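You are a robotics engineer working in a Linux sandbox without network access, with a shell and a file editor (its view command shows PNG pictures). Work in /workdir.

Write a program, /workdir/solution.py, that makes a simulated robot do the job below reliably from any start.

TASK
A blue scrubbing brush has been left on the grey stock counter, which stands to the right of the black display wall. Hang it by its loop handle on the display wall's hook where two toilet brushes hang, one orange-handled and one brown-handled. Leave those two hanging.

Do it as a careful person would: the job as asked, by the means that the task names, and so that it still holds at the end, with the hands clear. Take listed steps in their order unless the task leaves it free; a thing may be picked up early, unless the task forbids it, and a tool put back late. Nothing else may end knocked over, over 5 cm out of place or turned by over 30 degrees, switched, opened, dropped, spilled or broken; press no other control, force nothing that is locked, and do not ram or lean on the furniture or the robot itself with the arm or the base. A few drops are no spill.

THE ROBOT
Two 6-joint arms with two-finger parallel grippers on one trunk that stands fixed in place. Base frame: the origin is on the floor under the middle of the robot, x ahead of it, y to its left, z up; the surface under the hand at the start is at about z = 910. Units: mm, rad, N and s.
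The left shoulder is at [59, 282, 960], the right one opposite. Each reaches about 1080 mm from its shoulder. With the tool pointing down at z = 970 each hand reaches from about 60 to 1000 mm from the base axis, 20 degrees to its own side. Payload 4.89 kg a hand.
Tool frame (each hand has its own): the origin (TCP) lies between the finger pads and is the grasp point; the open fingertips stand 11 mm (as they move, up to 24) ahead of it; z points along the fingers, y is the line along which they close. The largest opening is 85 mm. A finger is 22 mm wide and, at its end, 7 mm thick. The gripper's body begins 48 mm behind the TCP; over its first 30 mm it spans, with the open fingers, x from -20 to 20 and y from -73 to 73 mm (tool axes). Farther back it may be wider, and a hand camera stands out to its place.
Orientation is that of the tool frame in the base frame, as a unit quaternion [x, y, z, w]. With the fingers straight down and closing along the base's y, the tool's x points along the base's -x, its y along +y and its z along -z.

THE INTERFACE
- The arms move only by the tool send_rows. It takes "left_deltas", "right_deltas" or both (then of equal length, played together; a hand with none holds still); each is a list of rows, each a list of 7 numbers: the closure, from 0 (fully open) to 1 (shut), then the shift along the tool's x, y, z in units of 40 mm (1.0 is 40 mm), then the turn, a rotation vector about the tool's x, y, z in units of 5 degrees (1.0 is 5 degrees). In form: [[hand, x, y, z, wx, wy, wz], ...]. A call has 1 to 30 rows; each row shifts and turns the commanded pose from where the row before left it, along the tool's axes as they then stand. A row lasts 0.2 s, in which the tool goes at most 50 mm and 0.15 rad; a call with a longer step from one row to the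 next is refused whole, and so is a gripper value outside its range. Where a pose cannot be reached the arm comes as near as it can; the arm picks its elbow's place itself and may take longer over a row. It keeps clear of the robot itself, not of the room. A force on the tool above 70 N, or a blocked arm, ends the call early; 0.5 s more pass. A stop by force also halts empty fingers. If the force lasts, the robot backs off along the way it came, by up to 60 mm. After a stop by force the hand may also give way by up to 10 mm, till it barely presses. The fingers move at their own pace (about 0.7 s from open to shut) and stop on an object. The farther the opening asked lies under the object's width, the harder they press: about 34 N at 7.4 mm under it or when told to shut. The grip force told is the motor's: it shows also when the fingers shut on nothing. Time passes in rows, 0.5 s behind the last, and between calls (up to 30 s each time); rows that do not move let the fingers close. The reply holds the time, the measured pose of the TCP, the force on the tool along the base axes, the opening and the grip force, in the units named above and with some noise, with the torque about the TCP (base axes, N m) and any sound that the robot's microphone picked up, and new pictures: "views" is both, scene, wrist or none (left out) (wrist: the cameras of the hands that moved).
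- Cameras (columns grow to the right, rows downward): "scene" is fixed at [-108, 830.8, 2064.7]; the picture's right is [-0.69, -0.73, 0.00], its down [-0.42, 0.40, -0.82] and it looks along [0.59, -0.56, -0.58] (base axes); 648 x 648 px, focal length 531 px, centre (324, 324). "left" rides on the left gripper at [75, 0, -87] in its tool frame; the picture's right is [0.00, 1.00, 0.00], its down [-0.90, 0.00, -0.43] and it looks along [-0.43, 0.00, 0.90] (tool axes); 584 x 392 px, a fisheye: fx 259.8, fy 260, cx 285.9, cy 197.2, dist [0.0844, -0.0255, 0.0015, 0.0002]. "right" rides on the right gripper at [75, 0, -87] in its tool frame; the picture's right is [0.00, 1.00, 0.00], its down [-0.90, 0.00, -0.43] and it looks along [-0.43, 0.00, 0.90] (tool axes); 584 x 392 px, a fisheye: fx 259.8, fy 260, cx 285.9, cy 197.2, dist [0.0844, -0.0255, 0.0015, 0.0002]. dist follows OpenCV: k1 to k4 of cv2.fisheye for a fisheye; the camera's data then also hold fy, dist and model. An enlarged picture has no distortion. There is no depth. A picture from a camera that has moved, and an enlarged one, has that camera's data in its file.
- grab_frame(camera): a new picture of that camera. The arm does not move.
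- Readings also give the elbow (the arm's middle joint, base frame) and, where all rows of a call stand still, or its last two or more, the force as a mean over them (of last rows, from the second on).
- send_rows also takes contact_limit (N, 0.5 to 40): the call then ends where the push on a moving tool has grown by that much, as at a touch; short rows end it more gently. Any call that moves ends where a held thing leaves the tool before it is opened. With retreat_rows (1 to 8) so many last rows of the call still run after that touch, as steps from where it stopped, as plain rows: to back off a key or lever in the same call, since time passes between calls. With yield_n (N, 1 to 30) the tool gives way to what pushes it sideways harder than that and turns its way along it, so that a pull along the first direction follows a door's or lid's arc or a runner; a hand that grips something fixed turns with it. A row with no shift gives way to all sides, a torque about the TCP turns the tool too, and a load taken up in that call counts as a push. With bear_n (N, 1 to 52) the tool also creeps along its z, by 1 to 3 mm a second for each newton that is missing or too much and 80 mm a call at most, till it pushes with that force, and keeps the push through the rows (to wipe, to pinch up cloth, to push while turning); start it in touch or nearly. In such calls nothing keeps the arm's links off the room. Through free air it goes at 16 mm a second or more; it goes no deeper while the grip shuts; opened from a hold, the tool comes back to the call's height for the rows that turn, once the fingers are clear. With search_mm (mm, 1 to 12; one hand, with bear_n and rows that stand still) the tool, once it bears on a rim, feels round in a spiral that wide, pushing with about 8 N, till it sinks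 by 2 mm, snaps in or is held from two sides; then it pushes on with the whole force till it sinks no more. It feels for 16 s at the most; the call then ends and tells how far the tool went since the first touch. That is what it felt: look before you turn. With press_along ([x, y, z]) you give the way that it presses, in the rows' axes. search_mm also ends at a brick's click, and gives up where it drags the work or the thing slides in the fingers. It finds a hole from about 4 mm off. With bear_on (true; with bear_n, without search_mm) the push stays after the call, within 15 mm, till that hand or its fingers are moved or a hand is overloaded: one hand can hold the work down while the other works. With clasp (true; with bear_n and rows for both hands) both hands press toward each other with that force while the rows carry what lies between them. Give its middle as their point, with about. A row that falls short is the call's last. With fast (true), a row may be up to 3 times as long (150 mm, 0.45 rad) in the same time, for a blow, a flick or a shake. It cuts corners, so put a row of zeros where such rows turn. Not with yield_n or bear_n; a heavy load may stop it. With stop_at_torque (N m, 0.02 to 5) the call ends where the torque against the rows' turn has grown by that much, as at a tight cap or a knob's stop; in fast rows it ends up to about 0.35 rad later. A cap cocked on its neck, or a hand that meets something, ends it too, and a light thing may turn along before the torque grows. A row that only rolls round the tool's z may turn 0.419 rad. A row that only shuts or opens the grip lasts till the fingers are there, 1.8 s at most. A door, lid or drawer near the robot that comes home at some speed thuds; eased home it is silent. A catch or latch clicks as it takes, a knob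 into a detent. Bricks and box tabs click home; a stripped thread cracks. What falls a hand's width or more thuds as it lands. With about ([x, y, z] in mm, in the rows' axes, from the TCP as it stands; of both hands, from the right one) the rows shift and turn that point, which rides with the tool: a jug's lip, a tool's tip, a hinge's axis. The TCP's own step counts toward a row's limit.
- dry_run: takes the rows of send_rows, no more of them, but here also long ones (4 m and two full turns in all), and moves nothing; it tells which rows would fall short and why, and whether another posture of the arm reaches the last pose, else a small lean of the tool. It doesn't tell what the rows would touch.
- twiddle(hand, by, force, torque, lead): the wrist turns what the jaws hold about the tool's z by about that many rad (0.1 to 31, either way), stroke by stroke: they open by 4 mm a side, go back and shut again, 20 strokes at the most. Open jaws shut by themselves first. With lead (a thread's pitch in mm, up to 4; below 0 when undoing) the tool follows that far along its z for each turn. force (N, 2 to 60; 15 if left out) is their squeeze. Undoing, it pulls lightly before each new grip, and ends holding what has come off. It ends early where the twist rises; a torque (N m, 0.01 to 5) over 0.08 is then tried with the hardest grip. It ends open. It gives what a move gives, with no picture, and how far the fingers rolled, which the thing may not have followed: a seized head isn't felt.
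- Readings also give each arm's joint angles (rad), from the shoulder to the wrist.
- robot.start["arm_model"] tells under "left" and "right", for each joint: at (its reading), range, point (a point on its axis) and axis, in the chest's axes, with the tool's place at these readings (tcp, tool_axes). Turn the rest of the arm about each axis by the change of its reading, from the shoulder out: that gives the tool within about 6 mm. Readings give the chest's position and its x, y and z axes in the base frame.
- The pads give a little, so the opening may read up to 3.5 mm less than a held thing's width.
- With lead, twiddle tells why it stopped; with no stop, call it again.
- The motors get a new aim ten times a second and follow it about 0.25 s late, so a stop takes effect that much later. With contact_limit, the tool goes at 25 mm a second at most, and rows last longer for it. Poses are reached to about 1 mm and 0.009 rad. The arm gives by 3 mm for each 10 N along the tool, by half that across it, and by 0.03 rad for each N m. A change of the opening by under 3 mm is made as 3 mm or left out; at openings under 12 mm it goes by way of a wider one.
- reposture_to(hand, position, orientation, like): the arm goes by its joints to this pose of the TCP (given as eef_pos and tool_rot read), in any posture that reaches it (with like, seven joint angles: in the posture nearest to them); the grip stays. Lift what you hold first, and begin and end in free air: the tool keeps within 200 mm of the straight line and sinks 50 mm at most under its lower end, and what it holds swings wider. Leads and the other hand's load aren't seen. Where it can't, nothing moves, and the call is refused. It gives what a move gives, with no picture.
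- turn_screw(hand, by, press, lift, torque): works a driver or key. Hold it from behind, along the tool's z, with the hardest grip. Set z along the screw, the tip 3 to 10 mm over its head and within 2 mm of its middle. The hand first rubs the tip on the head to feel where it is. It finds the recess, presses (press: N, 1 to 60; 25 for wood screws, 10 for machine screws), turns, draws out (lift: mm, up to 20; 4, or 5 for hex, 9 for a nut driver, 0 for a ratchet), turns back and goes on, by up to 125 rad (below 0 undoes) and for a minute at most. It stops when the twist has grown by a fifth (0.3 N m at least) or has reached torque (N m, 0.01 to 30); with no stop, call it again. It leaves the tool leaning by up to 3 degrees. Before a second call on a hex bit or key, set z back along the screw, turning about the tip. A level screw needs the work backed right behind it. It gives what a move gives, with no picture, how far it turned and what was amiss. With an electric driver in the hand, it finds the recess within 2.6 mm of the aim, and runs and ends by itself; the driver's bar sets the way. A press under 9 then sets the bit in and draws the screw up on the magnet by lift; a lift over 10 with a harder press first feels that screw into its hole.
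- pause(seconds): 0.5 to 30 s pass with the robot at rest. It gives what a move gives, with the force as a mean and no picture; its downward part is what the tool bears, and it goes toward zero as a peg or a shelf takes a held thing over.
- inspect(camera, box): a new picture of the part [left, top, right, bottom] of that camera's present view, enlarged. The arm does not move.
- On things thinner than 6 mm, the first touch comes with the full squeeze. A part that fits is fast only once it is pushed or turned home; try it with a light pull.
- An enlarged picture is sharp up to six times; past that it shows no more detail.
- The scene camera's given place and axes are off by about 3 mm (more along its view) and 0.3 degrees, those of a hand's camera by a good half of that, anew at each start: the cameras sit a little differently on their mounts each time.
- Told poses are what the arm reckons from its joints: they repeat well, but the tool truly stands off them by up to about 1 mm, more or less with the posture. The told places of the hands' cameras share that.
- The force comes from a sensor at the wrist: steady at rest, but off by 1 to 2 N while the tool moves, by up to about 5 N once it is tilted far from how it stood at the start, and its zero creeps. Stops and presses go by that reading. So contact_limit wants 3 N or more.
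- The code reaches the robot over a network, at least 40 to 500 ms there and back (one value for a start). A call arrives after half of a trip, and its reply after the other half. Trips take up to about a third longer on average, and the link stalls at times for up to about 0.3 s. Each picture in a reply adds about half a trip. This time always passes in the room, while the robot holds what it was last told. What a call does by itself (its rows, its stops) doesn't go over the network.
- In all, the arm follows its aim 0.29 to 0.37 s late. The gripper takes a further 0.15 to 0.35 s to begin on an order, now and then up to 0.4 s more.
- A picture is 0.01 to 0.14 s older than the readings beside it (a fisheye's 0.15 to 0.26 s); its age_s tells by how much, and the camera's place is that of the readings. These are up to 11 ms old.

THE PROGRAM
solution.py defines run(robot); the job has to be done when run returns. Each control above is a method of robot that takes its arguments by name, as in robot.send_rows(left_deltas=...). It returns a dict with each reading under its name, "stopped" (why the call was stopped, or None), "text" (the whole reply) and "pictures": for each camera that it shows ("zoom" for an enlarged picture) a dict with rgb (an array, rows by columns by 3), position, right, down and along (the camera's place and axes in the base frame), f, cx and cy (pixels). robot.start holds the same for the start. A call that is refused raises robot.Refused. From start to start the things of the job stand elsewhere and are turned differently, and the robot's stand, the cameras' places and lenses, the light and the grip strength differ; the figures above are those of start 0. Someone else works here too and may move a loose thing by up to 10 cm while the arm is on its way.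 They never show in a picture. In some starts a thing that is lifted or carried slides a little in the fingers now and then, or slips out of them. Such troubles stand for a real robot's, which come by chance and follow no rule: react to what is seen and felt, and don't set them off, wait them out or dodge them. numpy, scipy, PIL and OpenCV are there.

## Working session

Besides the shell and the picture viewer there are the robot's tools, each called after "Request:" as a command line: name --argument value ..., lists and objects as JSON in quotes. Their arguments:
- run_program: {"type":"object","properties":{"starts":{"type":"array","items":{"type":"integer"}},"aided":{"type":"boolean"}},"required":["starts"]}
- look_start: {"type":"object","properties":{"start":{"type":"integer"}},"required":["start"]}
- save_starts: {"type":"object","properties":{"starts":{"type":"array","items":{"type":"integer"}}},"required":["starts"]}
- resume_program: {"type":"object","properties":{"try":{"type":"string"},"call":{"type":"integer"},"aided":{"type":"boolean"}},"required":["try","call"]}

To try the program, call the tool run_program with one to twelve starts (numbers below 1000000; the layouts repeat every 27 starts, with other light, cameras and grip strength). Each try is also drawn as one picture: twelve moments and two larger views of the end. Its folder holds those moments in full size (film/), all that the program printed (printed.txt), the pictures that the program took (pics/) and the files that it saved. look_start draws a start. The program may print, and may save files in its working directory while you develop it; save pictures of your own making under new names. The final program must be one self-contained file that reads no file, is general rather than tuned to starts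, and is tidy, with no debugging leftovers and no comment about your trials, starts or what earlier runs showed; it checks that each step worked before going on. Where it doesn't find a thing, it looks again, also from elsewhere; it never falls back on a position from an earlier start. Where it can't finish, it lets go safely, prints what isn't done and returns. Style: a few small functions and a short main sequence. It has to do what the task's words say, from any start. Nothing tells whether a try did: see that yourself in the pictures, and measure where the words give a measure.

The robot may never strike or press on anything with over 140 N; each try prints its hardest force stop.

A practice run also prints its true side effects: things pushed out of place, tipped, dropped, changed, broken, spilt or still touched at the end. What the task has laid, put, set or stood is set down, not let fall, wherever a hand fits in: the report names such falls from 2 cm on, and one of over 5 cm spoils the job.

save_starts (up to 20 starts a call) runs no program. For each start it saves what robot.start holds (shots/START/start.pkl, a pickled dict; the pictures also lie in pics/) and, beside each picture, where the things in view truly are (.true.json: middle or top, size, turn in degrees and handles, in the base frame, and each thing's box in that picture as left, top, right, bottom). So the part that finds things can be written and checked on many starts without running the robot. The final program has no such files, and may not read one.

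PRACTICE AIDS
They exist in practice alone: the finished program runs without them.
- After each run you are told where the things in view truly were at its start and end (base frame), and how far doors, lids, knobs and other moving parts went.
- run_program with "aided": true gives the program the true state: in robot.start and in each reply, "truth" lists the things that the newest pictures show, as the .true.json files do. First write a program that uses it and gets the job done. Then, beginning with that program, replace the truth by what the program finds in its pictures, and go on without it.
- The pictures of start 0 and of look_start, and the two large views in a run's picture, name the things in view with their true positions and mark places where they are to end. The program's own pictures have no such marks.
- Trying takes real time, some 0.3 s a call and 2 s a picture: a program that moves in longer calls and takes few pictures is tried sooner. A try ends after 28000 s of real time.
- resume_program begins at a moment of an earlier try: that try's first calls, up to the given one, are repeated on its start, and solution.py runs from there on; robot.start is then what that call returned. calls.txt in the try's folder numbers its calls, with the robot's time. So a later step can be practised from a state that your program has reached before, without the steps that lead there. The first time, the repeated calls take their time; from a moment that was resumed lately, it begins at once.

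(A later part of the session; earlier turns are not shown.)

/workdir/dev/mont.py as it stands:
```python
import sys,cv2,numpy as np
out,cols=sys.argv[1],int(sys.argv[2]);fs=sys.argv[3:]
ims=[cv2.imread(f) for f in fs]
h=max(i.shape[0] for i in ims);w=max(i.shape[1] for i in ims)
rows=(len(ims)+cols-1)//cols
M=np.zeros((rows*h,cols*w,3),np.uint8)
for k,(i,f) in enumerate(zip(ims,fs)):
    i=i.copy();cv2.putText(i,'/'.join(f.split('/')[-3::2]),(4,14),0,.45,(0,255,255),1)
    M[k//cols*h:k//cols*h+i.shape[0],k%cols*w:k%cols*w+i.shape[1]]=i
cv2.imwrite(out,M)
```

Request:
run_program --starts '[26,41,42,43,44,45,46,47,48,49,50,51]'

```text
start 26: the program ran to its end; ended at 116 s after 48 calls; force stops 0; side effects: none; picture: runs/023_start26/film.png
truly, at the start (base frame, mm): scrubbing brush middle [540.0, -274.0, 952.0], turned -178.0 degrees; brush hook top [707.0, 599.0, 1659.0], turned -90.0 degrees; rubber stamp middle [600.0, -430.0, 949.0], turned -90.0 degrees; delivery card middle [430.0, -470.0, 911.0], turned -86.0 degrees; tape dispenser middle [770.0, -250.0, 946.0], turned -96.0 degrees; orange-handled curved toilet brush middle [730.0, 596.0, 1440.0], turned -90.0 degrees; stapler arm middle [712.0, -31.0, 951.0], turned to -0.0 degrees (shut 0.0, open 9.0); light switch rocker middle [928.0, -150.0, 1243.0], turned to 7.0 degrees (shut -7.0, open 7.0); ink pad middle [770.0, -470.0, 918.0], turned -90.0 degrees; stapler middle [712.0, -30.0, 926.0], turned -78.0 degrees
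truly, at the end (base frame, mm): scrubbing brush middle [622.0, 593.0, 1601.0], turned -90.0 degrees; brush hook top [707.0, 599.0, 1659.0], turned -90.0 degrees; brush ticket holder middle [581.0, 607.0, 1754.0], turned to 0.0 degrees (shut 0.0, open 80.0); orange-handled curved toilet brush middle [730.0, 596.0, 1440.0], turned -90.0 degrees; delivery card middle [430.0, -470.0, 911.0], turned -86.0 degrees; boxed squeegee middle [679.0, 753.0, 1755.0], turned -90.0 degrees; rubber stamp middle [600.0, -430.0, 949.0], turned -90.0 degrees; boxed squeegee middle [720.0, 755.0, 1755.0], turned -90.0 degrees; brown-handled curved toilet brush middle [827.0, 597.0, 1440.0], turned -90.0 degrees; boxed squeegee middle [761.0, 756.0, 1755.0], turned -90.0 degrees; squeegee ticket holder middle [490.0, 754.0, 1910.0], turned to 0.0 degrees (shut 0.0, open 120.0); boxed squeegee middle [802.0, 756.0, 1755.0], turned -90.0 degrees
truly, parts that move: stapler arm turns from 0 (shut) to 9 (open) degrees: -0 at the start, -0 to -0 on the way, -0 at the end; light switch rocker turns from -7 (shut) to 7 (open) degrees: 7 at the start, 7 to 7 on the way, 7 at the end; brush ticket holder turns from 0 (shut) to 80 (open) degrees: 0 at the start, 0 to 0 on the way, 0 at the end; squeegee ticket holder turns from 0 (shut) to 120 (open) degrees: 0 at the start, 0 to 0 on the way, 0 at the end; top stock counter drawer slides from 0 (shut) to 475 (open) mm: 0 at the start, 0 to 0 on the way, 0 at the end; second stock counter drawer slides from 0 (shut) to 475 (open) mm: 0 at the start, 0 to 0 on the way, 0 at the end; mop ticket holder turns from 0 (shut) to 120 (open) degrees: 0 at the start, 0 to 0 on the way, 0 at the end
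The scrubbing brush hangs on the hook.

start 41: the program ran to its end; ended at 97 s after 47 calls; force stops 0; side effects: none; picture: runs/023_start41/film.png
truly, at the start (base frame, mm): scrubbing brush middle [430.0, -46.0, 952.0], turned 91.0 degrees; brush hook top [657.0, 649.0, 1659.0], turned -90.0 degrees; rubber stamp middle [550.0, -380.0, 949.0], turned -90.0 degrees; delivery card middle [380.0, -420.0, 911.0], turned -86.0 degrees; tape dispenser middle [720.0, -200.0, 946.0], turned -96.0 degrees; ink pad middle [720.0, -420.0, 918.0], turned -90.0 degrees; light switch rocker middle [878.0, -100.0, 1243.0], turned to 7.0 degrees (shut -7.0, open 7.0); stapler arm middle [679.0, 19.0, 951.0], turned to -0.0 degrees (shut 0.0, open 9.0); orange-handled curved toilet brush middle [680.0, 646.0, 1440.0], turned -90.0 degrees
truly, at the end (base frame, mm): scrubbing brush middle [571.0, 643.0, 1601.0], turned -89.0 degrees; brush hook top [657.0, 649.0, 1659.0], turned -90.0 degrees; brush ticket holder middle [531.0, 657.0, 1754.0], turned to 0.0 degrees (shut 0.0, open 80.0); orange-handled curved toilet brush middle [680.0, 646.0, 1440.0], turned -90.0 degrees; delivery card middle [380.0, -420.0, 911.0], turned -86.0 degrees; boxed squeegee middle [629.0, 803.0, 1755.0], turned -90.0 degrees; rubber stamp middle [550.0, -380.0, 949.0], turned -90.0 degrees; boxed squeegee middle [670.0, 805.0, 1755.0], turned -90.0 degrees; brown-handled curved toilet brush middle [777.0, 647.0, 1440.0], turned -90.0 degrees; boxed squeegee middle [711.0, 806.0, 1755.0], turned -90.0 degrees; boxed squeegee middle [752.0, 806.0, 1755.0], turned -90.0 degrees
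truly, parts that move: light switch rocker turns from -7 (shut) to 7 (open) degrees: 7 at the start, 7 to 7 on the way, 7 at the end; stapler arm turns from 0 (shut) to 9 (open) degrees: -0 at the start, -0 to -0 on the way, -0 at the end; brush ticket holder turns from 0 (shut) to 80 (open) degrees: 0 at the start, 0 to 0 on the way, 0 at the end; squeegee ticket holder turns from 0 (shut) to 120 (open) degrees: 0 at the start, 0 to 0 on the way, 0 at the end; top stock counter drawer slides from 0 (shut) to 475 (open) mm: 0 at the start, 0 to 0 on the way, 0 at the end; second stock counter drawer slides from 0 (shut) to 475 (open) mm: 0 at the start, 0 to 0 on the way, 0 at the end; mop ticket holder turns from 0 (shut) to 120 (open) degrees: 0 at the start, 0 to 0 on the way, 0 at the end
The scrubbing brush hangs on the hook.

start 42: the program ran to its end; ended at 105 s after 49 calls; force stops 0; side effects: none; picture: runs/023_start42/film.png
truly, at the start (base frame, mm): scrubbing brush middle [522.0, -190.0, 952.0], turned -107.0 degrees; brush hook top [657.0, 599.0, 1659.0], turned -90.0 degrees; rubber stamp middle [550.0, -430.0, 949.0], turned -90.0 degrees; tape dispenser middle [720.0, -250.0, 946.0], turned -96.0 degrees; light switch rocker middle [878.0, -150.0, 1243.0], turned to 7.0 degrees (shut -7.0, open 7.0); delivery card middle [380.0, -470.0, 911.0], turned -86.0 degrees; orange-handled curved toilet brush middle [680.0, 596.0, 1440.0], turned -90.0 degrees; stapler arm middle [673.0, -31.0, 951.0], turned to -0.0 degrees (shut 0.0, open 9.0); ink pad middle [720.0, -470.0, 918.0], turned -90.0 degrees; stapler middle [673.0, -30.0, 926.0], turned -78.0 degrees; brown-handled curved toilet brush middle [777.0, 597.0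, 1440.0], turned -90.0 degrees
truly, at the end (base frame, mm): scrubbing brush middle [570.0, 594.0, 1601.0], turned -91.0 degrees; brush hook top [657.0, 599.0, 1659.0], turned -90.0 degrees; brush ticket holder middle [531.0, 607.0, 1754.0], turned to 0.0 degrees (shut 0.0, open 80.0); orange-handled curved toilet brush middle [680.0, 596.0, 1440.0], turned -90.0 degrees; delivery card middle [380.0, -470.0, 911.0], turned -86.0 degrees; rubber stamp middle [550.0, -430.0, 949.0], turned -90.0 degrees; boxed squeegee middle [629.0, 753.0, 1755.0], turned -90.0 degrees; boxed squeegee middle [670.0, 755.0, 1755.0], turned -90.0 degrees; brown-handled curved toilet brush middle [777.0, 597.0, 1440.0], turned -90.0 degrees; boxed squeegee middle [711.0, 756.0, 1755.0], turned -90.0 degrees; squeegee ticket holder middle [440.0, 754.0, 1910.0], turned to 0.0 degrees (shut 0.0, open 120.0); boxed squeegee middle [752.0, 756.0, 1755.0], turned -90.0 degrees
truly, parts that move: light switch rocker turns from -7 (shut) to 7 (open) degrees: 7 at the start, 7 to 7 on the way, 7 at the end; stapler arm turns from 0 (shut) to 9 (open) degrees: -0 at the start, -0 to -0 on the way, -0 at the end; brush ticket holder turns from 0 (shut) to 80 (open) degrees: 0 at the start, 0 to 0 on the way, 0 at the end; squeegee ticket holder turns from 0 (shut) to 120 (open) degrees: 0 at the start, 0 to 0 on the way, 0 at the end; top stock counter drawer slides from 0 (shut) to 475 (open) mm: 0 at the start, 0 to 0 on the way, 0 at the end; second stock counter drawer slides from 0 (shut) to 475 (open) mm: 0 at the start, 0 to 0 on the way, 0 at the end; mop ticket holder turns from 0 (shut) to 120 (open) degrees: 0 at the start, 0 to 0 on the way, 0 at the end
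The scrubbing brush hangs on the hook.

start 43: the program ran to its end; ended at 100 s after 49 calls; force stops 0; side effects: none; picture: runs/023_start43/film.png
truly, at the start (base frame, mm): scrubbing brush middle [285.0, 17.0, 952.0], turned 87.0 degrees; brush hook top [607.0, 649.0, 1659.0], turned -90.0 degrees; rubber stamp middle [500.0, -380.0, 949.0], turned -90.0 degrees; tape dispenser middle [670.0, -200.0, 946.0], turned -96.0 degrees; light switch rocker middle [828.0, -100.0, 1243.0], turned to 7.0 degrees (shut -7.0, open 7.0); ink pad middle [670.0, -420.0, 918.0], turned -90.0 degrees; delivery card middle [330.0, -420.0, 911.0], turned -86.0 degrees; orange-handled curved toilet brush middle [630.0, 646.0, 1440.0], turned -90.0 degrees; stapler arm middle [729.0, 19.0, 951.0], turned to -0.0 degrees (shut 0.0, open 9.0)
truly, at the end (base frame, mm): scrubbing brush middle [522.0, 643.0, 1601.0], turned -91.0 degrees; brush hook top [607.0, 649.0, 1659.0], turned -90.0 degrees; brush ticket holder middle [481.0, 657.0, 1754.0], turned to 0.0 degrees (shut 0.0, open 80.0); orange-handled curved toilet brush middle [630.0, 646.0, 1440.0], turned -90.0 degrees; rubber stamp middle [500.0, -380.0, 949.0], turned -90.0 degrees; delivery card middle [330.0, -420.0, 911.0], turned -86.0 degrees; boxed squeegee middle [579.0, 803.0, 1755.0], turned -90.0 degrees; boxed squeegee middle [620.0, 805.0, 1755.0], turned -90.0 degrees; brown-handled curved toilet brush middle [727.0, 647.0, 1440.0], turned -90.0 degrees; boxed squeegee middle [661.0, 806.0, 1755.0], turned -90.0 degrees; ink pad middle [670.0, -420.0, 918.0], turned -90.0 degrees; boxed squeegee middle [702.0, 806.0, 1755.0], turned -90.0 degrees; measuring jug middle [640.0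, -680.0, 982.0], turned 110.0 degrees
truly, parts that move: light switch rocker turns from -7 (shut) to 7 (open) degrees: 7 at the start, 7 to 7 on the way, 7 at the end; stapler arm turns from 0 (shut) to 9 (open) degrees: -0 at the start, -0 to -0 on the way, -0 at the end; brush ticket holder turns from 0 (shut) to 80 (open) degrees: 0 at the start, 0 to 0 on the way, 0 at the end; squeegee ticket holder turns from 0 (shut) to 120 (open) degrees: 0 at the start, 0 to 0 on the way, 0 at the end; top stock counter drawer slides from 0 (shut) to 475 (open) mm: 0 at the start, 0 to 0 on the way, 0 at the end; second stock counter drawer slides from 0 (shut) to 475 (open) mm: 0 at the start, 0 to 0 on the way, 0 at the end; mop ticket holder turns from 0 (shut) to 120 (open) degrees: 0 at the start, 0 to 0 on the way, 0 at the end
The scrubbing brush hangs on the hook.

start 44: the program ran to its end; ended at 148 s after 71 calls; force stops 0; side effects: none; picture: runs/023_start44/film.png
truly, at the start (base frame, mm): scrubbing brush middle [365.0, -87.0, 952.0], turned 138.0 degrees; brush hook top [607.0, 599.0, 1659.0], turned -90.0 degrees; rubber stamp middle [500.0, -430.0, 949.0], turned -90.0 degrees; light switch rocker middle [828.0, -150.0, 1243.0], turned to 7.0 degrees (shut -7.0, open 7.0); tape dispenser middle [670.0, -250.0, 946.0], turned -96.0 degrees; orange-handled curved toilet brush middle [630.0, 596.0, 1440.0], turned -90.0 degrees; ink pad middle [670.0, -470.0, 918.0], turned -90.0 degrees; delivery card middle [330.0, -470.0, 911.0], turned -86.0 degrees; brown-handled curved toilet brush middle [727.0, 597.0, 1440.0], turned -90.0 degrees
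truly, at the end (base frame, mm): scrubbing brush middle [522.0, 593.0, 1601.0], turned -91.0 degrees; brush hook top [607.0, 599.0, 1659.0], turned -90.0 degrees; brush ticket holder middle [481.0, 607.0, 1754.0], turned to 0.0 degrees (shut 0.0, open 80.0); orange-handled curved toilet brush middle [630.0, 596.0, 1440.0], turned -90.0 degrees; rubber stamp middle [500.0, -430.0, 949.0], turned -90.0 degrees; delivery card middle [330.0, -470.0, 911.0], turned -86.0 degrees; boxed squeegee middle [579.0, 753.0, 1755.0], turned -90.0 degrees; boxed squeegee middle [620.0, 755.0, 1755.0], turned -90.0 degrees; brown-handled curved toilet brush middle [727.0, 597.0, 1440.0], turned -90.0 degrees; boxed squeegee middle [661.0, 756.0, 1755.0], turned -90.0 degrees; squeegee ticket holder middle [390.0, 754.0, 1910.0], turned to 0.0 degrees (shut 0.0, open 120.0); ink pad middle [670.0, -470.0, 918.0], turned -90.0 degrees; boxed squeegee middle [702.0, 756.0, 1755.0], turned -90.0 degrees
truly, parts that move: light switch rocker turns from -7 (shut) to 7 (open) degrees: 7 at the start, 7 to 7 on the way, 7 at the end; brush ticket holder turns from 0 (shut) to 80 (open) degrees: 0 at the start, 0 to 0 on the way, 0 at the end; squeegee ticket holder turns from 0 (shut) to 120 (open) degrees: 0 at the start, 0 to 0 on the way, 0 at the end; stapler arm turns from 0 (shut) to 9 (open) degrees: -0 at the start, -0 to -0 on the way, -0 at the end; top stock counter drawer slides from 0 (shut) to 475 (open) mm: 0 at the start, 0 to 0 on the way, 0 at the end; second stock counter drawer slides from 0 (shut) to 475 (open) mm: 0 at the start, 0 to 0 on the way, 0 at the end; mop ticket holder turns from 0 (shut) to 120 (open) degrees: 0 at the start, 0 to 0 on the way, 0 at the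 end
Trouble: the counter was not felt under the brush.
The scrubbing brush hangs on the hook.

start 45: the program ran to its end; ended at 110 s after 51 calls; force stops 0; side effects: none; picture: runs/023_start45/film.png
truly, at the start (base frame, mm): scrubbing brush middle [366.0, -73.0, 952.0], turned -37.0 degrees; brush hook top [657.0, 649.0, 1659.0], turned -90.0 degrees; rubber stamp middle [550.0, -380.0, 949.0], turned -90.0 degrees; delivery card middle [380.0, -420.0, 911.0], turned -86.0 degrees; tape dispenser middle [720.0, -200.0, 946.0], turned -96.0 degrees; ink pad middle [720.0, -420.0, 918.0], turned -90.0 degrees; light switch rocker middle [878.0, -100.0, 1243.0], turned to 7.0 degrees (shut -7.0, open 7.0); orange-handled curved toilet brush middle [680.0, 646.0, 1440.0], turned -90.0 degrees
truly, at the end (base frame, mm): scrubbing brush middle [573.0, 643.0, 1601.0], turned -90.0 degrees; brush hook top [657.0, 649.0, 1659.0], turned -90.0 degrees; brush ticket holder middle [531.0, 657.0, 1754.0], turned to 0.0 degrees (shut 0.0, open 80.0); orange-handled curved toilet brush middle [680.0, 646.0, 1440.0], turned -90.0 degrees; delivery card middle [380.0, -420.0, 911.0], turned -86.0 degrees; boxed squeegee middle [629.0, 803.0, 1755.0], turned -90.0 degrees; rubber stamp middle [550.0, -380.0, 949.0], turned -90.0 degrees; boxed squeegee middle [670.0, 805.0, 1755.0], turned -90.0 degrees; brown-handled curved toilet brush middle [777.0, 647.0, 1440.0], turned -90.0 degrees; boxed squeegee middle [711.0, 806.0, 1755.0], turned -90.0 degrees; boxed squeegee middle [752.0, 806.0, 1755.0], turned -90.0 degrees
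truly, parts that move: light switch rocker turns from -7 (shut) to 7 (open) degrees: 7 at the start, 7 to 7 on the way, 7 at the end; brush ticket holder turns from 0 (shut) to 80 (open) degrees: 0 at the start, 0 to 0 on the way, 0 at the end; squeegee ticket holder turns from 0 (shut) to 120 (open) degrees: 0 at the start, 0 to 0 on the way, 0 at the end; stapler arm turns from 0 (shut) to 9 (open) degrees: -0 at the start, -0 to -0 on the way, -0 at the end; top stock counter drawer slides from 0 (shut) to 475 (open) mm: 0 at the start, 0 to 0 on the way, 0 at the end; second stock counter drawer slides from 0 (shut) to 475 (open) mm: 0 at the start, 0 to 0 on the way, 0 at the end; mop ticket holder turns from 0 (shut) to 120 (open) degrees: 0 at the start, 0 to 0 on the way, 0 at the end
The scrubbing brush hangs on the hook.

start 46: the program ran to its end; ended at 122 s after 64 calls; force stops 0; side effects: none; picture: runs/023_start46/film.png
truly, at the start (base frame, mm): scrubbing brush middle [398.0, -43.0, 952.0], turned 19.0 degrees; brush hook top [707.0, 599.0, 1659.0], turned -90.0 degrees; rubber stamp middle [600.0, -430.0, 949.0], turned -90.0 degrees; delivery card middle [430.0, -470.0, 911.0], turned -86.0 degrees; tape dispenser middle [770.0, -250.0, 946.0], turned -96.0 degrees; orange-handled curved toilet brush middle [730.0, 596.0, 1440.0], turned -90.0 degrees; light switch rocker middle [928.0, -150.0, 1243.0], turned to 7.0 degrees (shut -7.0, open 7.0); ink pad middle [770.0, -470.0, 918.0], turned -90.0 degrees
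truly, at the end (base frame, mm): scrubbing brush middle [622.0, 594.0, 1601.0], turned -89.0 degrees; brush hook top [707.0, 599.0, 1659.0], turned -90.0 degrees; brush ticket holder middle [581.0, 607.0, 1754.0], turned to 0.0 degrees (shut 0.0, open 80.0); orange-handled curved toilet brush middle [730.0, 596.0, 1440.0], turned -90.0 degrees; delivery card middle [430.0, -470.0, 911.0], turned -86.0 degrees; boxed squeegee middle [679.0, 753.0, 1755.0], turned -90.0 degrees; rubber stamp middle [600.0, -430.0, 949.0], turned -90.0 degrees; boxed squeegee middle [720.0, 755.0, 1755.0], turned -90.0 degrees; brown-handled curved toilet brush middle [827.0, 597.0, 1440.0], turned -90.0 degrees; boxed squeegee middle [761.0, 756.0, 1755.0], turned -90.0 degrees; squeegee ticket holder middle [490.0, 754.0, 1910.0], turned to 0.0 degrees (shut 0.0, open 120.0); boxed squeegee middle [802.0, 756.0, 1755.0], turned -90.0 degrees
truly, parts that move: light switch rocker turns from -7 (shut) to 7 (open) degrees: 7 at the start, 7 to 7 on the way, 7 at the end; brush ticket holder turns from 0 (shut) to 80 (open) degrees: 0 at the start, 0 to 0 on the way, 0 at the end; squeegee ticket holder turns from 0 (shut) to 120 (open) degrees: 0 at the start, 0 to 0 on the way, 0 at the end; stapler arm turns from 0 (shut) to 9 (open) degrees: -0 at the start, -0 to -0 on the way, -0 at the end; top stock counter drawer slides from 0 (shut) to 475 (open) mm: 0 at the start, 0 to 0 on the way, 0 at the end; second stock counter drawer slides from 0 (shut) to 475 (open) mm: 0 at the start, 0 to 0 on the way, 0 at the end; mop ticket holder turns from 0 (shut) to 120 (open) degrees: 0 at the start, 0 to 0 on the way, 0 at the end
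Trouble: the brush did not come up.
The scrubbing brush hangs on the hook.

start 47: the program ran to its end; ended at 325 s after 147 calls; force stops 0; side effects: none; picture: runs/023_start47/film.png
truly, at the start (base frame, mm): scrubbing brush middle [383.0, -82.0, 952.0], turned 169.0 degrees; brush hook top [607.0, 649.0, 1659.0], turned -90.0 degrees; rubber stamp middle [500.0, -380.0, 949.0], turned -90.0 degrees; tape dispenser middle [670.0, -200.0, 946.0], turned -96.0 degrees; light switch rocker middle [828.0, -100.0, 1243.0], turned to 7.0 degrees (shut -7.0, open 7.0); ink pad middle [670.0, -420.0, 918.0], turned -90.0 degrees; delivery card middle [330.0, -420.0, 911.0], turned -86.0 degrees; stapler arm middle [616.0, 19.0, 951.0], turned to -0.0 degrees (shut 0.0, open 9.0); orange-handled curved toilet brush middle [630.0, 646.0, 1440.0], turned -90.0 degrees; stapler middle [616.0, 20.0, 926.0], turned -78.0 degrees
truly, at the end (base frame, mm): scrubbing brush middle [524.0, 643.0, 1601.0], turned -89.0 degrees; brush hook top [607.0, 649.0, 1659.0], turned -90.0 degrees; brush ticket holder middle [481.0, 657.0, 1754.0], turned to 0.0 degrees (shut 0.0, open 80.0); orange-handled curved toilet brush middle [630.0, 646.0, 1440.0], turned -90.0 degrees; rubber stamp middle [500.0, -380.0, 949.0], turned -90.0 degrees; delivery card middle [330.0, -420.0, 911.0], turned -86.0 degrees; boxed squeegee middle [579.0, 803.0, 1755.0], turned -90.0 degrees; boxed squeegee middle [620.0, 805.0, 1755.0], turned -90.0 degrees; brown-handled curved toilet brush middle [727.0, 647.0, 1440.0], turned -90.0 degrees; boxed squeegee middle [661.0, 806.0, 1755.0], turned -90.0 degrees; ink pad middle [670.0, -420.0, 918.0], turned -90.0 degrees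; boxed squeegee middle [702.0, 806.0, 1755.0], turned -90.0 degrees; measuring jug middle [640.0, -680.0, 982.0], turned 110.0 degrees
truly, parts that move: light switch rocker turns from -7 (shut) to 7 (open) degrees: 7 at the start, 7 to 7 on the way, 7 at the end; stapler arm turns from 0 (shut) to 9 (open) degrees: -0 at the start, -0 to -0 on the way, -0 at the end; brush ticket holder turns from 0 (shut) to 80 (open) degrees: 0 at the start, 0 to 0 on the way, 0 at the end; squeegee ticket holder turns from 0 (shut) to 120 (open) degrees: 0 at the start, 0 to 0 on the way, 0 at the end; top stock counter drawer slides from 0 (shut) to 475 (open) mm: 0 at the start, 0 to 0 on the way, 0 at the end; second stock counter drawer slides from 0 (shut) to 475 (open) mm: 0 at the start, 0 to 0 on the way, 0 at the end; mop ticket holder turns from 0 (shut) to 120 (open) degrees: 0 at the start, 0 to 0 on the way, 0 at the end
Trouble: the left arm did not get there (stopped in row 7 (left hand): the held thing left the tool; the commanded pose is now the measured one).
Trouble: a pose is out of the right arm's reach.
Trouble: a pose is out of the right arm's reach.
Trouble: the right arm did not get there (stopped in row 23 (right hand): the held thing left the tool; the commanded pose is now the measured one).
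The scrubbing brush hangs on the hook.

start 48: the program ran to its end; ended at 137 s after 58 calls; force stops 0; side effects: none; picture: runs/023_start48/film.png
truly, at the start (base frame, mm): scrubbing brush middle [392.0, -95.0, 952.0], turned -111.0 degrees; brush hook top [707.0, 649.0, 1659.0], turned -90.0 degrees; rubber stamp middle [600.0, -380.0, 949.0], turned -90.0 degrees; delivery card middle [430.0, -420.0, 911.0], turned -86.0 degrees; tape dispenser middle [770.0, -200.0, 946.0], turned -96.0 degrees; ink pad middle [770.0, -420.0, 918.0], turned -90.0 degrees; stapler arm middle [723.0, 19.0, 951.0], turned to -0.0 degrees (shut 0.0, open 9.0)
truly, at the end (base frame, mm): scrubbing brush middle [621.0, 643.0, 1601.0], turned -91.0 degrees; brush hook top [707.0, 649.0, 1659.0], turned -90.0 degrees; brush ticket holder middle [581.0, 657.0, 1754.0], turned to 0.0 degrees (shut 0.0, open 80.0); orange-handled curved toilet brush middle [730.0, 646.0, 1440.0], turned -90.0 degrees; delivery card middle [430.0, -420.0, 911.0], turned -86.0 degrees; boxed squeegee middle [679.0, 803.0, 1755.0], turned -90.0 degrees; boxed squeegee middle [720.0, 805.0, 1755.0], turned -90.0 degrees; rubber stamp middle [600.0, -380.0, 949.0], turned -90.0 degrees; brown-handled curved toilet brush middle [827.0, 647.0, 1440.0], turned -90.0 degrees; boxed squeegee middle [761.0, 806.0, 1755.0], turned -90.0 degrees; squeegee ticket holder middle [490.0, 804.0, 1910.0], turned to 0.0 degrees (shut 0.0, open 120.0); boxed squeegee middle [802.0, 806.0, 1755.0], turned -90.0 degrees
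truly, parts that move: stapler arm turns from 0 (shut) to 9 (open) degrees: -0 at the start, -0 to -0 on the way, -0 at the end; brush ticket holder turns from 0 (shut) to 80 (open) degrees: 0 at the start, 0 to 0 on the way, 0 at the end; squeegee ticket holder turns from 0 (shut) to 120 (open) degrees: 0 at the start, 0 to 0 on the way, 0 at the end; light switch rocker turns from -7 (shut) to 7 (open) degrees: 7 at the start, 7 to 7 on the way, 7 at the end; top stock counter drawer slides from 0 (shut) to 475 (open) mm: 0 at the start, 0 to 0 on the way, 0 at the end; second stock counter drawer slides from 0 (shut) to 475 (open) mm: 0 at the start, 0 to 0 on the way, 0 at the end; mop ticket holder turns from 0 (shut) to 120 (open) degrees: 0 at the start, 0 to 0 on the way, 0 at the end
Trouble: the brush is no longer where it was.
The scrubbing brush hangs on the hook.

start 49: the program ran to its end; ended at 128 s after 61 calls; force stops 0; side effects: none; picture: runs/023_start49/film.png
truly, at the start (base frame, mm): scrubbing brush middle [423.0, -135.0, 952.0], turned -145.0 degrees; brush hook top [657.0, 649.0, 1659.0], turned -90.0 degrees; rubber stamp middle [550.0, -380.0, 949.0], turned -90.0 degrees; delivery card middle [380.0, -420.0, 911.0], turned -86.0 degrees; tape dispenser middle [720.0, -200.0, 946.0], turned -96.0 degrees; ink pad middle [720.0, -420.0, 918.0], turned -90.0 degrees; light switch rocker middle [878.0, -100.0, 1243.0], turned to 7.0 degrees (shut -7.0, open 7.0); stapler arm middle [685.0, 19.0, 951.0], turned to -0.0 degrees (shut 0.0, open 9.0); orange-handled curved toilet brush middle [680.0, 646.0, 1440.0], turned -90.0 degrees
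truly, at the end (base frame, mm): scrubbing brush middle [572.0, 644.0, 1601.0], turned -90.0 degrees; brush hook top [657.0, 649.0, 1659.0], turned -90.0 degrees; brush ticket holder middle [531.0, 657.0, 1754.0], turned to 0.0 degrees (shut 0.0, open 80.0); orange-handled curved toilet brush middle [680.0, 646.0, 1440.0], turned -90.0 degrees; delivery card middle [380.0, -420.0, 911.0], turned -86.0 degrees; boxed squeegee middle [629.0, 803.0, 1755.0], turned -90.0 degrees; rubber stamp middle [550.0, -380.0, 949.0], turned -90.0 degrees; boxed squeegee middle [670.0, 805.0, 1755.0], turned -90.0 degrees; brown-handled curved toilet brush middle [777.0, 647.0, 1440.0], turned -90.0 degrees; boxed squeegee middle [711.0, 806.0, 1755.0], turned -90.0 degrees; boxed squeegee middle [752.0, 806.0, 1755.0], turned -90.0 degrees
truly, parts that move: light switch rocker turns from -7 (shut) to 7 (open) degrees: 7 at the start, 7 to 7 on the way, 7 at the end; stapler arm turns from 0 (shut) to 9 (open) degrees: -0 at the start, -0 to -0 on the way, -0 at the end; brush ticket holder turns from 0 (shut) to 80 (open) degrees: 0 at the start, 0 to 0 on the way, 0 at the end; squeegee ticket holder turns from 0 (shut) to 120 (open) degrees: 0 at the start, 0 to 0 on the way, 0 at the end; top stock counter drawer slides from 0 (shut) to 475 (open) mm: 0 at the start, 0 to 0 on the way, 0 at the end; second stock counter drawer slides from 0 (shut) to 475 (open) mm: 0 at the start, 0 to 0 on the way, 0 at the end; mop ticket holder turns from 0 (shut) to 120 (open) degrees: 0 at the start, 0 to 0 on the way, 0 at the end
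Trouble: the brush is no longer where it was.
The scrubbing brush hangs on the hook.

start 50: the program ran to its end; ended at 95 s after 48 calls; force stops 0; side effects: none; picture: runs/023_start50/film.png
truly, at the start (base frame, mm): scrubbing brush middle [443.0, -180.0, 952.0], turned 126.0 degrees; brush hook top [657.0, 599.0, 1659.0], turned -90.0 degrees; rubber stamp middle [550.0, -430.0, 949.0], turned -90.0 degrees; tape dispenser middle [720.0, -250.0, 946.0], turned -96.0 degrees; light switch rocker middle [878.0, -150.0, 1243.0], turned to 7.0 degrees (shut -7.0, open 7.0); delivery card middle [380.0, -470.0, 911.0], turned -86.0 degrees; orange-handled curved toilet brush middle [680.0, 596.0, 1440.0], turned -90.0 degrees; stapler arm middle [663.0, -31.0, 951.0], turned to -0.0 degrees (shut 0.0, open 9.0); ink pad middle [720.0, -470.0, 918.0], turned -90.0 degrees; stapler middle [663.0, -30.0, 926.0], turned -78.0 degrees; brown-handled curved toilet brush middle [777.0, 597.0, 1440.0], turned -90.0 degrees
truly, at the end (base frame, mm): scrubbing brush middle [569.0, 594.0, 1601.0], turned -90.0 degrees; brush hook top [657.0, 599.0, 1659.0], turned -90.0 degrees; brush ticket holder middle [531.0, 607.0, 1754.0], turned to 0.0 degrees (shut 0.0, open 80.0); orange-handled curved toilet brush middle [680.0, 596.0, 1440.0], turned -90.0 degrees; delivery card middle [380.0, -470.0, 911.0], turned -86.0 degrees; rubber stamp middle [550.0, -430.0, 949.0], turned -90.0 degrees; boxed squeegee middle [629.0, 753.0, 1755.0], turned -90.0 degrees; boxed squeegee middle [670.0, 755.0, 1755.0], turned -90.0 degrees; brown-handled curved toilet brush middle [777.0, 597.0, 1440.0], turned -90.0 degrees; boxed squeegee middle [711.0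, 756.0, 1755.0], turned -90.0 degrees; squeegee ticket holder middle [440.0, 754.0, 1910.0], turned to 0.0 degrees (shut 0.0, open 120.0); boxed squeegee middle [752.0, 756.0, 1755.0], turned -90.0 degrees
truly, parts that move: light switch rocker turns from -7 (shut) to 7 (open) degrees: 7 at the start, 7 to 7 on the way, 7 at the end; stapler arm turns from 0 (shut) to 9 (open) degrees: -0 at the start, -0 to -0 on the way, -0 at the end; brush ticket holder turns from 0 (shut) to 80 (open) degrees: 0 at the start, 0 to 0 on the way, 0 at the end; squeegee ticket holder turns from 0 (shut) to 120 (open) degrees: 0 at the start, 0 to 0 on the way, 0 at the end; top stock counter drawer slides from 0 (shut) to 475 (open) mm: 0 at the start, 0 to 0 on the way, 0 at the end; second stock counter drawer slides from 0 (shut) to 475 (open) mm: 0 at the start, 0 to 0 on the way, 0 at the end; mop ticket holder turns from 0 (shut) to 120 (open) degrees: 0 at the start, 0 to 0 on the way, 0 at the end
The scrubbing brush hangs on the hook.

start 51: the program ran to its end; ended at 198 s after 82 calls; force stops 0; side effects: none; picture: runs/023_start51/film.png
truly, at the start (base frame, mm): scrubbing brush middle [397.0, -71.0, 952.0], turned 137.0 degrees; brush hook top [707.0, 599.0, 1659.0], turned -90.0 degrees; rubber stamp middle [600.0, -430.0, 949.0], turned -90.0 degrees; delivery card middle [430.0, -470.0, 911.0], turned -86.0 degrees; tape dispenser middle [770.0, -250.0, 946.0], turned -96.0 degrees; orange-handled curved toilet brush middle [730.0, 596.0, 1440.0], turned -90.0 degrees; stapler arm middle [721.0, -31.0, 951.0], turned to -0.0 degrees (shut 0.0, open 9.0); light switch rocker middle [928.0, -150.0, 1243.0], turned to 7.0 degrees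 (shut -7.0, open 7.0); ink pad middle [770.0, -470.0, 918.0], turned -90.0 degrees; stapler middle [721.0, -30.0, 926.0], turned -78.0 degrees
truly, at the end (base frame, mm): scrubbing brush middle [621.0, 593.0, 1601.0], turned -90.0 degrees; brush hook top [707.0, 599.0, 1659.0], turned -90.0 degrees; brush ticket holder middle [581.0, 607.0, 1754.0], turned to 0.0 degrees (shut 0.0, open 80.0); orange-handled curved toilet brush middle [730.0, 596.0, 1440.0], turned -90.0 degrees; delivery card middle [430.0, -470.0, 911.0], turned -86.0 degrees; boxed squeegee middle [679.0, 753.0, 1755.0], turned -90.0 degrees; rubber stamp middle [600.0, -430.0, 949.0], turned -90.0 degrees; boxed squeegee middle [720.0, 755.0, 1755.0], turned -90.0 degrees; brown-handled curved toilet brush middle [827.0, 597.0, 1440.0], turned -90.0 degrees; boxed squeegee middle [761.0, 756.0, 1755.0], turned -90.0 degrees; boxed squeegee middle [802.0, 756.0, 1755.0], turned -90.0 degrees
truly, parts that move: stapler arm turns from 0 (shut) to 9 (open) degrees: -0 at the start, -0 to -0 on the way, -0 at the end; light switch rocker turns from -7 (shut) to 7 (open) degrees: 7 at the start, 7 to 7 on the way, 7 at the end; brush ticket holder turns from 0 (shut) to 80 (open) degrees: 0 at the start, 0 to 0 on the way, 0 at the end; squeegee ticket holder turns from 0 (shut) to 120 (open) degrees: 0 at the start, 0 to 0 on the way, 0 at the end; top stock counter drawer slides from 0 (shut) to 475 (open) mm: 0 at the start, 0 to 0 on the way, 0 at the end; second stock counter drawer slides from 0 (shut) to 475 (open) mm: 0 at the start, 0 to 0 on the way, 0 at the end; mop ticket holder turns from 0 (shut) to 120 (open) degrees: 0 at the start, 0 to 0 on the way, 0 at the end
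Trouble: the brush is no longer where it was.
The scrubbing brush hangs on the hook.
```

```bash
cd /workdir && fs=""; for s in 26 41 42 43 44 45 46 47 48 49 50 51; do fs="$fs $(ls runs/023_start$s/pics/*left.png | tail -1)"; done; python dev/mont.py dev/ends_023.png 4 $fs; for s in 44 46 47; do echo == $s; cut -c1-170 runs/023_start$s/calls.txt | sed -n '10,125p' | grep -v "grab_frame\|dry_run" | head -70; done
```

```text
== 44
11 19.2 s inspect
12 26.9 s send_rows
13 30.5 s send_rows
15 33.1 s send_rows
17 39.0 s send_rows
20 48.4 s send_rows
22 52.3 s send_rows
24 55.4 s send_rows
26 57.6 s send_rows
27 60.3 s send_rows
29 63.0 s send_rows
31 65.4 s send_rows
32 66.5 s send_rows
33 68.2 s send_rows
34 73.4 s send_rows
35 79.0 s send_rows
38 86.2 s send_rows
40 90.4 s send_rows
42 93.4 s send_rows
44 95.9 s send_rows
45 98.6 s send_rows
47 105.9 s send_rows
48 111.8 s send_rows
49 117.6 s send_rows
51 121.3 s send_rows
53 124.5 s send_rows
55 127.0 s send_rows
57 130.0 s send_rows
59 133.2 s send_rows
61 135.4 s send_rows
62 137.5 s send_rows
63 139.1 s pause
65 140.8 s send_rows
66 142.5 s pause
68 144.2 s send_rows
69 145.8 s pause
71 147.6 s send_rows
== 46
11 19.9 s inspect
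12 27.4 s send_rows
13 31.0 s send_rows
16 35.4 s send_rows
18 39.7 s send_rows
20 43.0 s send_rows
22 45.6 s send_rows
23 47.4 s send_rows
24 49.0 s send_rows
25 51.4 s send_rows
26 52.5 s send_rows
27 53.7 s send_rows
28 56.1 s send_rows
31 60.7 s send_rows
33 65.0 s send_rows
35 68.2 s send_rows
37 70.6 s send_rows
38 73.4 s send_rows
40 82.7 s send_rows
41 84.3 s send_rows
42 90.2 s send_rows
44 94.0 s send_rows
46 97.3 s send_rows
48 100.3 s send_rows
50 103.5 s send_rows
52 107.2 s send_rows
54 109.6 s send_rows
55 111.8 s send_rows
56 113.5 s pause
58 115.3 s send_rows
59 116.9 s pause
61 118.8 s send_rows
62 120.5 s pause
64 122.3 s send_rows
== 47
11 18.2 s inspect
12 25.8 s send_rows
13 29.2 s send_rows
16 37.5 s send_rows
17 40.6 s send_rows
19 44.6 s send_rows
21 47.5 s send_rows
23 49.8 s send_rows
24 52.2 s send_rows
26 54.4 s send_rows
27 56.1 s send_rows
28 57.2 s send_rows
30 64.4 s send_rows
31 71.1 s send_rows
32 74.1 s send_rows
34 76.6 s send_rows
36 76.7 s inspect
37 79.0 s send_rows
39 79.2 s inspect
40 86.6 s send_rows
41 90.0 s send_rows
43 95.3 s send_rows
45 101.1 s send_rows
48 107.3 s send_rows
50 112.8 s send_rows
52 115.8 s send_rows
54 117.7 s send_rows
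55 121.0 s send_rows
57 125.3 s send_rows
58 126.5 s send_rows
60 131.2 s send_rows
61 132.9 s send_rows
62 135.1 s send_rows
63 136.4 s send_rows
64 139.9 s send_rows
65 145.4 s send_rows
67 150.8 s send_rows
69 156.4 s send_rows
72 164.0 s send_rows
74 169.5 s send_rows
76 172.5 s send_rows
78 174.4 s send_rows
79 177.7 s send_rows
81 181.8 s send_rows
82 182.9 s send_rows
84 189.4 s send_rows
85 191.0 s send_rows
86 192.5 s send_rows
87 194.7 s send_rows
88 196.4 s send_rows
89 201.1 s send_rows
90 206.7 s send_rows
92 211.4 s send_rows
94 217.0 s send_rows
97 224.0 s send_rows
99 229.4 s send_rows
101 232.3 s send_rows
103 234.4 s send_rows
104 237.7 s send_rows
106 246.0 s send_rows
107 247.1 s send_rows
108 248.8 s send_rows
109 252.7 s send_rows
110 258.2 s send_rows
113 266.5 s send_rows
114 268.4 s send_rows
116 272.4 s send_rows
118 275.2 s send_rows
120 277.5 s send_rows
121 280.2 s send_rows
```

View /workdir/dev/ends_023.png

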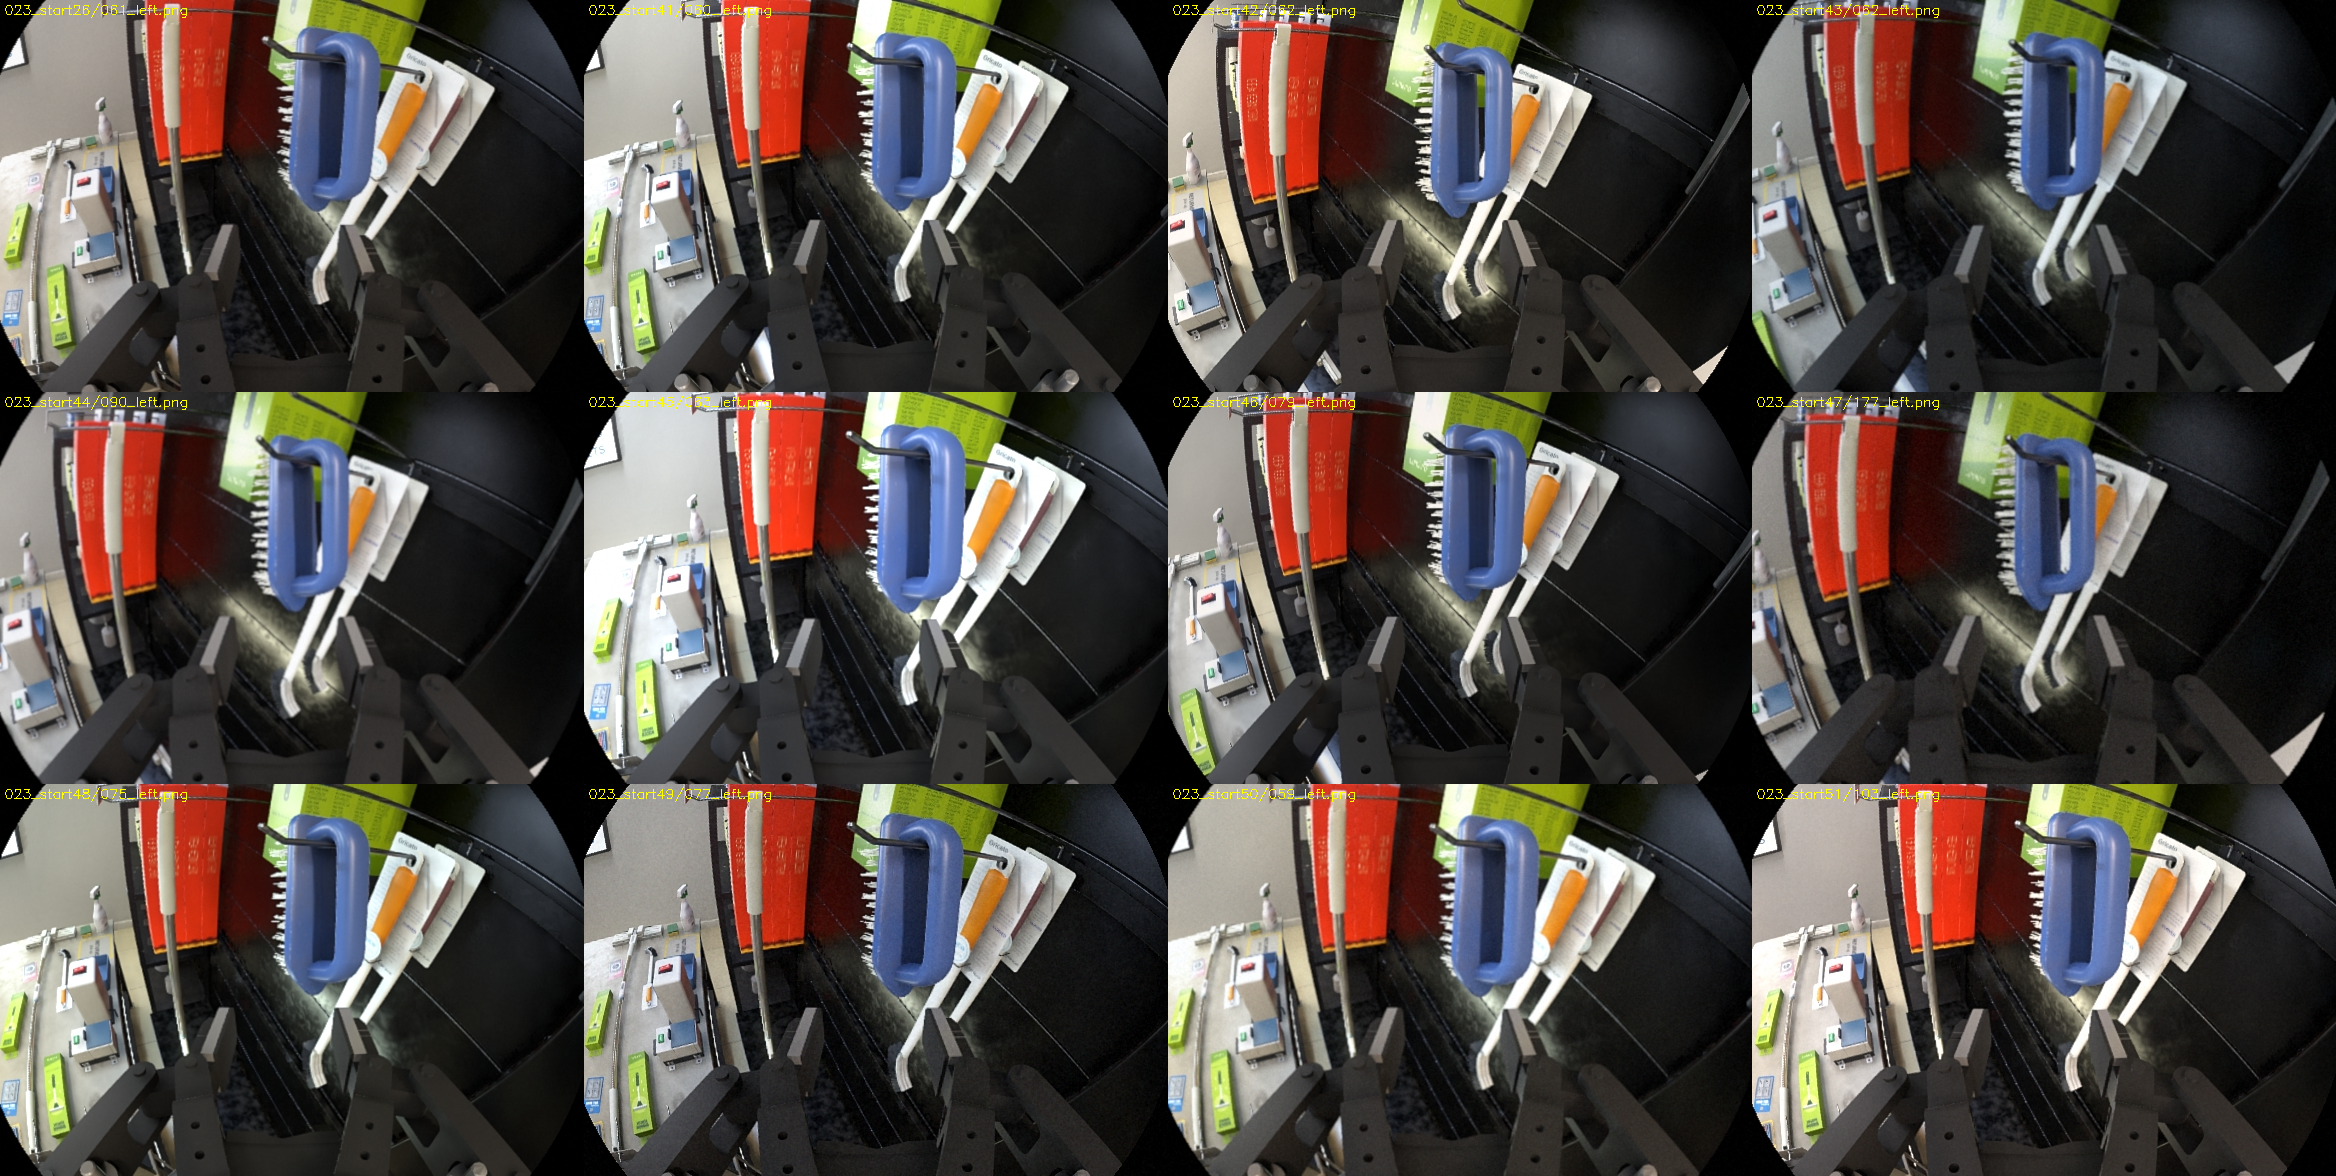

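View /workdir/runs/023_start47/film.png

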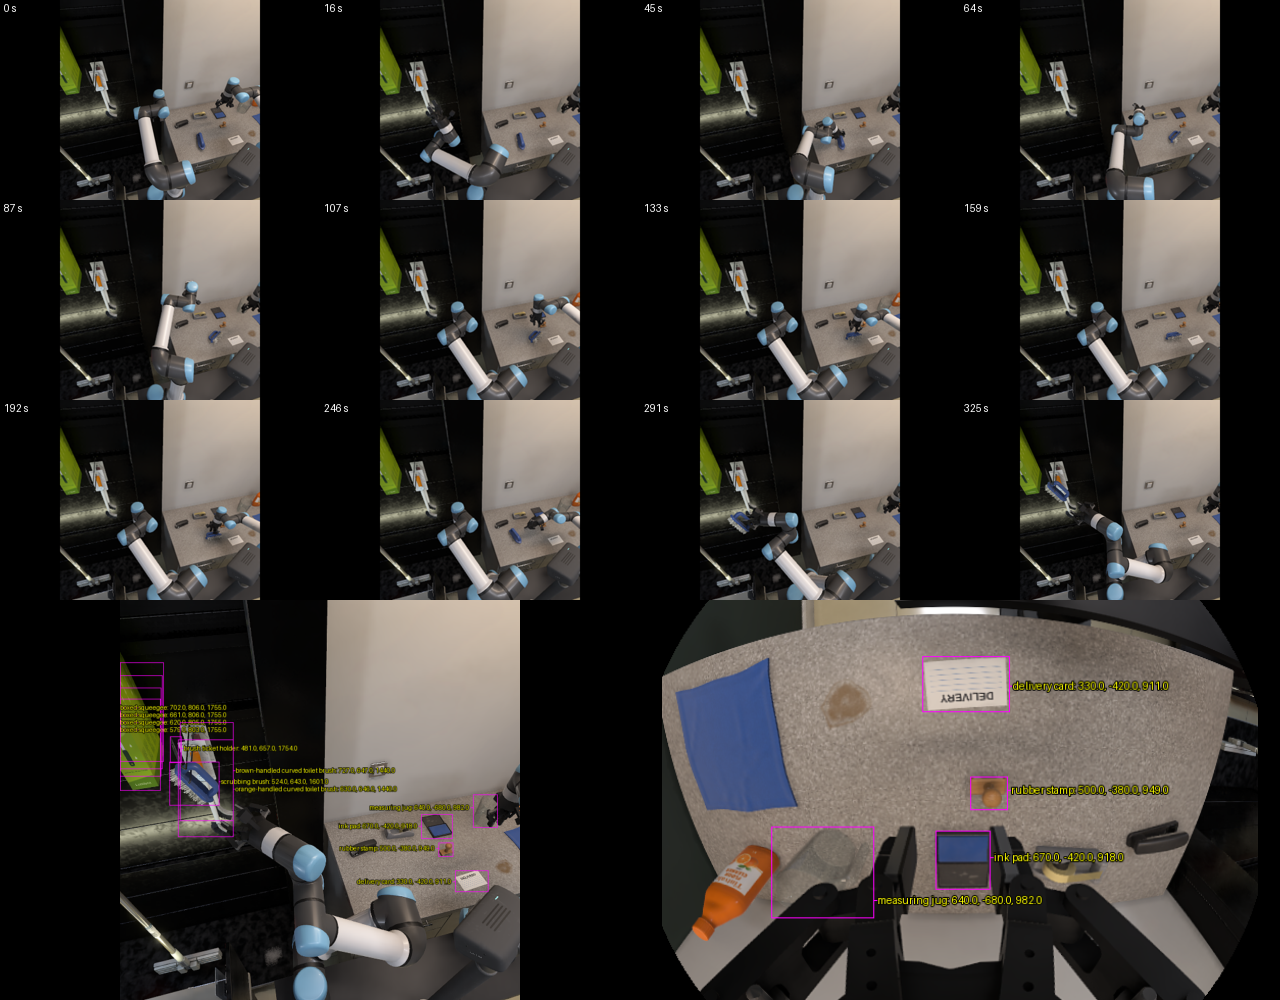

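```bash
cd /workdir && for s in 44 46 48 49 51; do echo $s: $(ls runs/023_start$s/pics | grep png | tr '\n' ' ' | cut -c1-420); done
```

```text
44: 000_left.png 000_right.png 000_scene.png 002_scene.png 006_left.png 009_left.png 010_zoom.png 012_left.png 013_zoom.png 017_left.png 020_left.png 027_right.png 029_right.png 032_right.png 035_right.png 038_right.png 047_left.png 051_left.png 053_left.png 056_left.png 060_left.png 066_left.png 069_left.png 071_left.png 073_left.png 076_left.png 078_left.png 083_left.png 086_left.png 090_left.png
46: 000_left.png 000_right.png 000_scene.png 002_scene.png 006_left.png 009_left.png 010_zoom.png 012_left.png 013_zoom.png 017_left.png 021_left.png 024_left.png 026_left.png 036_left.png 040_left.png 043_left.png 045_left.png 049_left.png 055_left.png 057_left.png 060_left.png 062_left.png 065_left.png 067_left.png 072_left.png 076_left.png 079_left.png
48: 000_left.png 000_right.png 000_scene.png 002_scene.png 006_left.png 009_left.png 010_zoom.png 012_left.png 013_zoom.png 018_left.png 023_left.png 026_left.png 034_left.png 038_left.png 040_left.png 043_left.png 047_left.png 053_left.png 055_left.png 058_left.png 060_left.png 063_left.png 068_left.png 071_left.png 075_left.png
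49: 000_left.png 000_right.png 000_scene.png 002_scene.png 006_left.png 009_left.png 010_zoom.png 012_left.png 013_zoom.png 017_left.png 023_left.png 026_left.png 035_left.png 040_left.png 043_left.png 045_left.png 049_left.png 055_left.png 057_left.png 060_left.png 062_left.png 065_left.png 070_left.png 073_left.png 077_left.png
51: 000_left.png 000_right.png 000_scene.png 002_scene.png 006_left.png 009_left.png 010_zoom.png 012_left.png 013_zoom.png 017_left.png 022_left.png 024_left.png 033_left.png 035_left.png 042_right.png 044_right.png 047_right.png 051_right.png 053_right.png 064_left.png 068_left.png 071_left.png 073_left.png 077_left.png 083_left.png 085_left.png 087_left.png 090_left.png 092_left.png 097_left.png 100_left.png 103_left.
```

```bash
cd /workdir && r=runs/023_start; python dev/mont.py dev/trouble_023.png 4 ${r}44/pics/{017_left,035_right,038_right,047_left}.png ${r}46/pics/{017,024,026,036}_left.png ${r}48/pics/{018,034}_left.png ${r}49/pics/{017,035}_left.png ${r}51/pics/{017,033}_left.png
```

```text
(no output)
```

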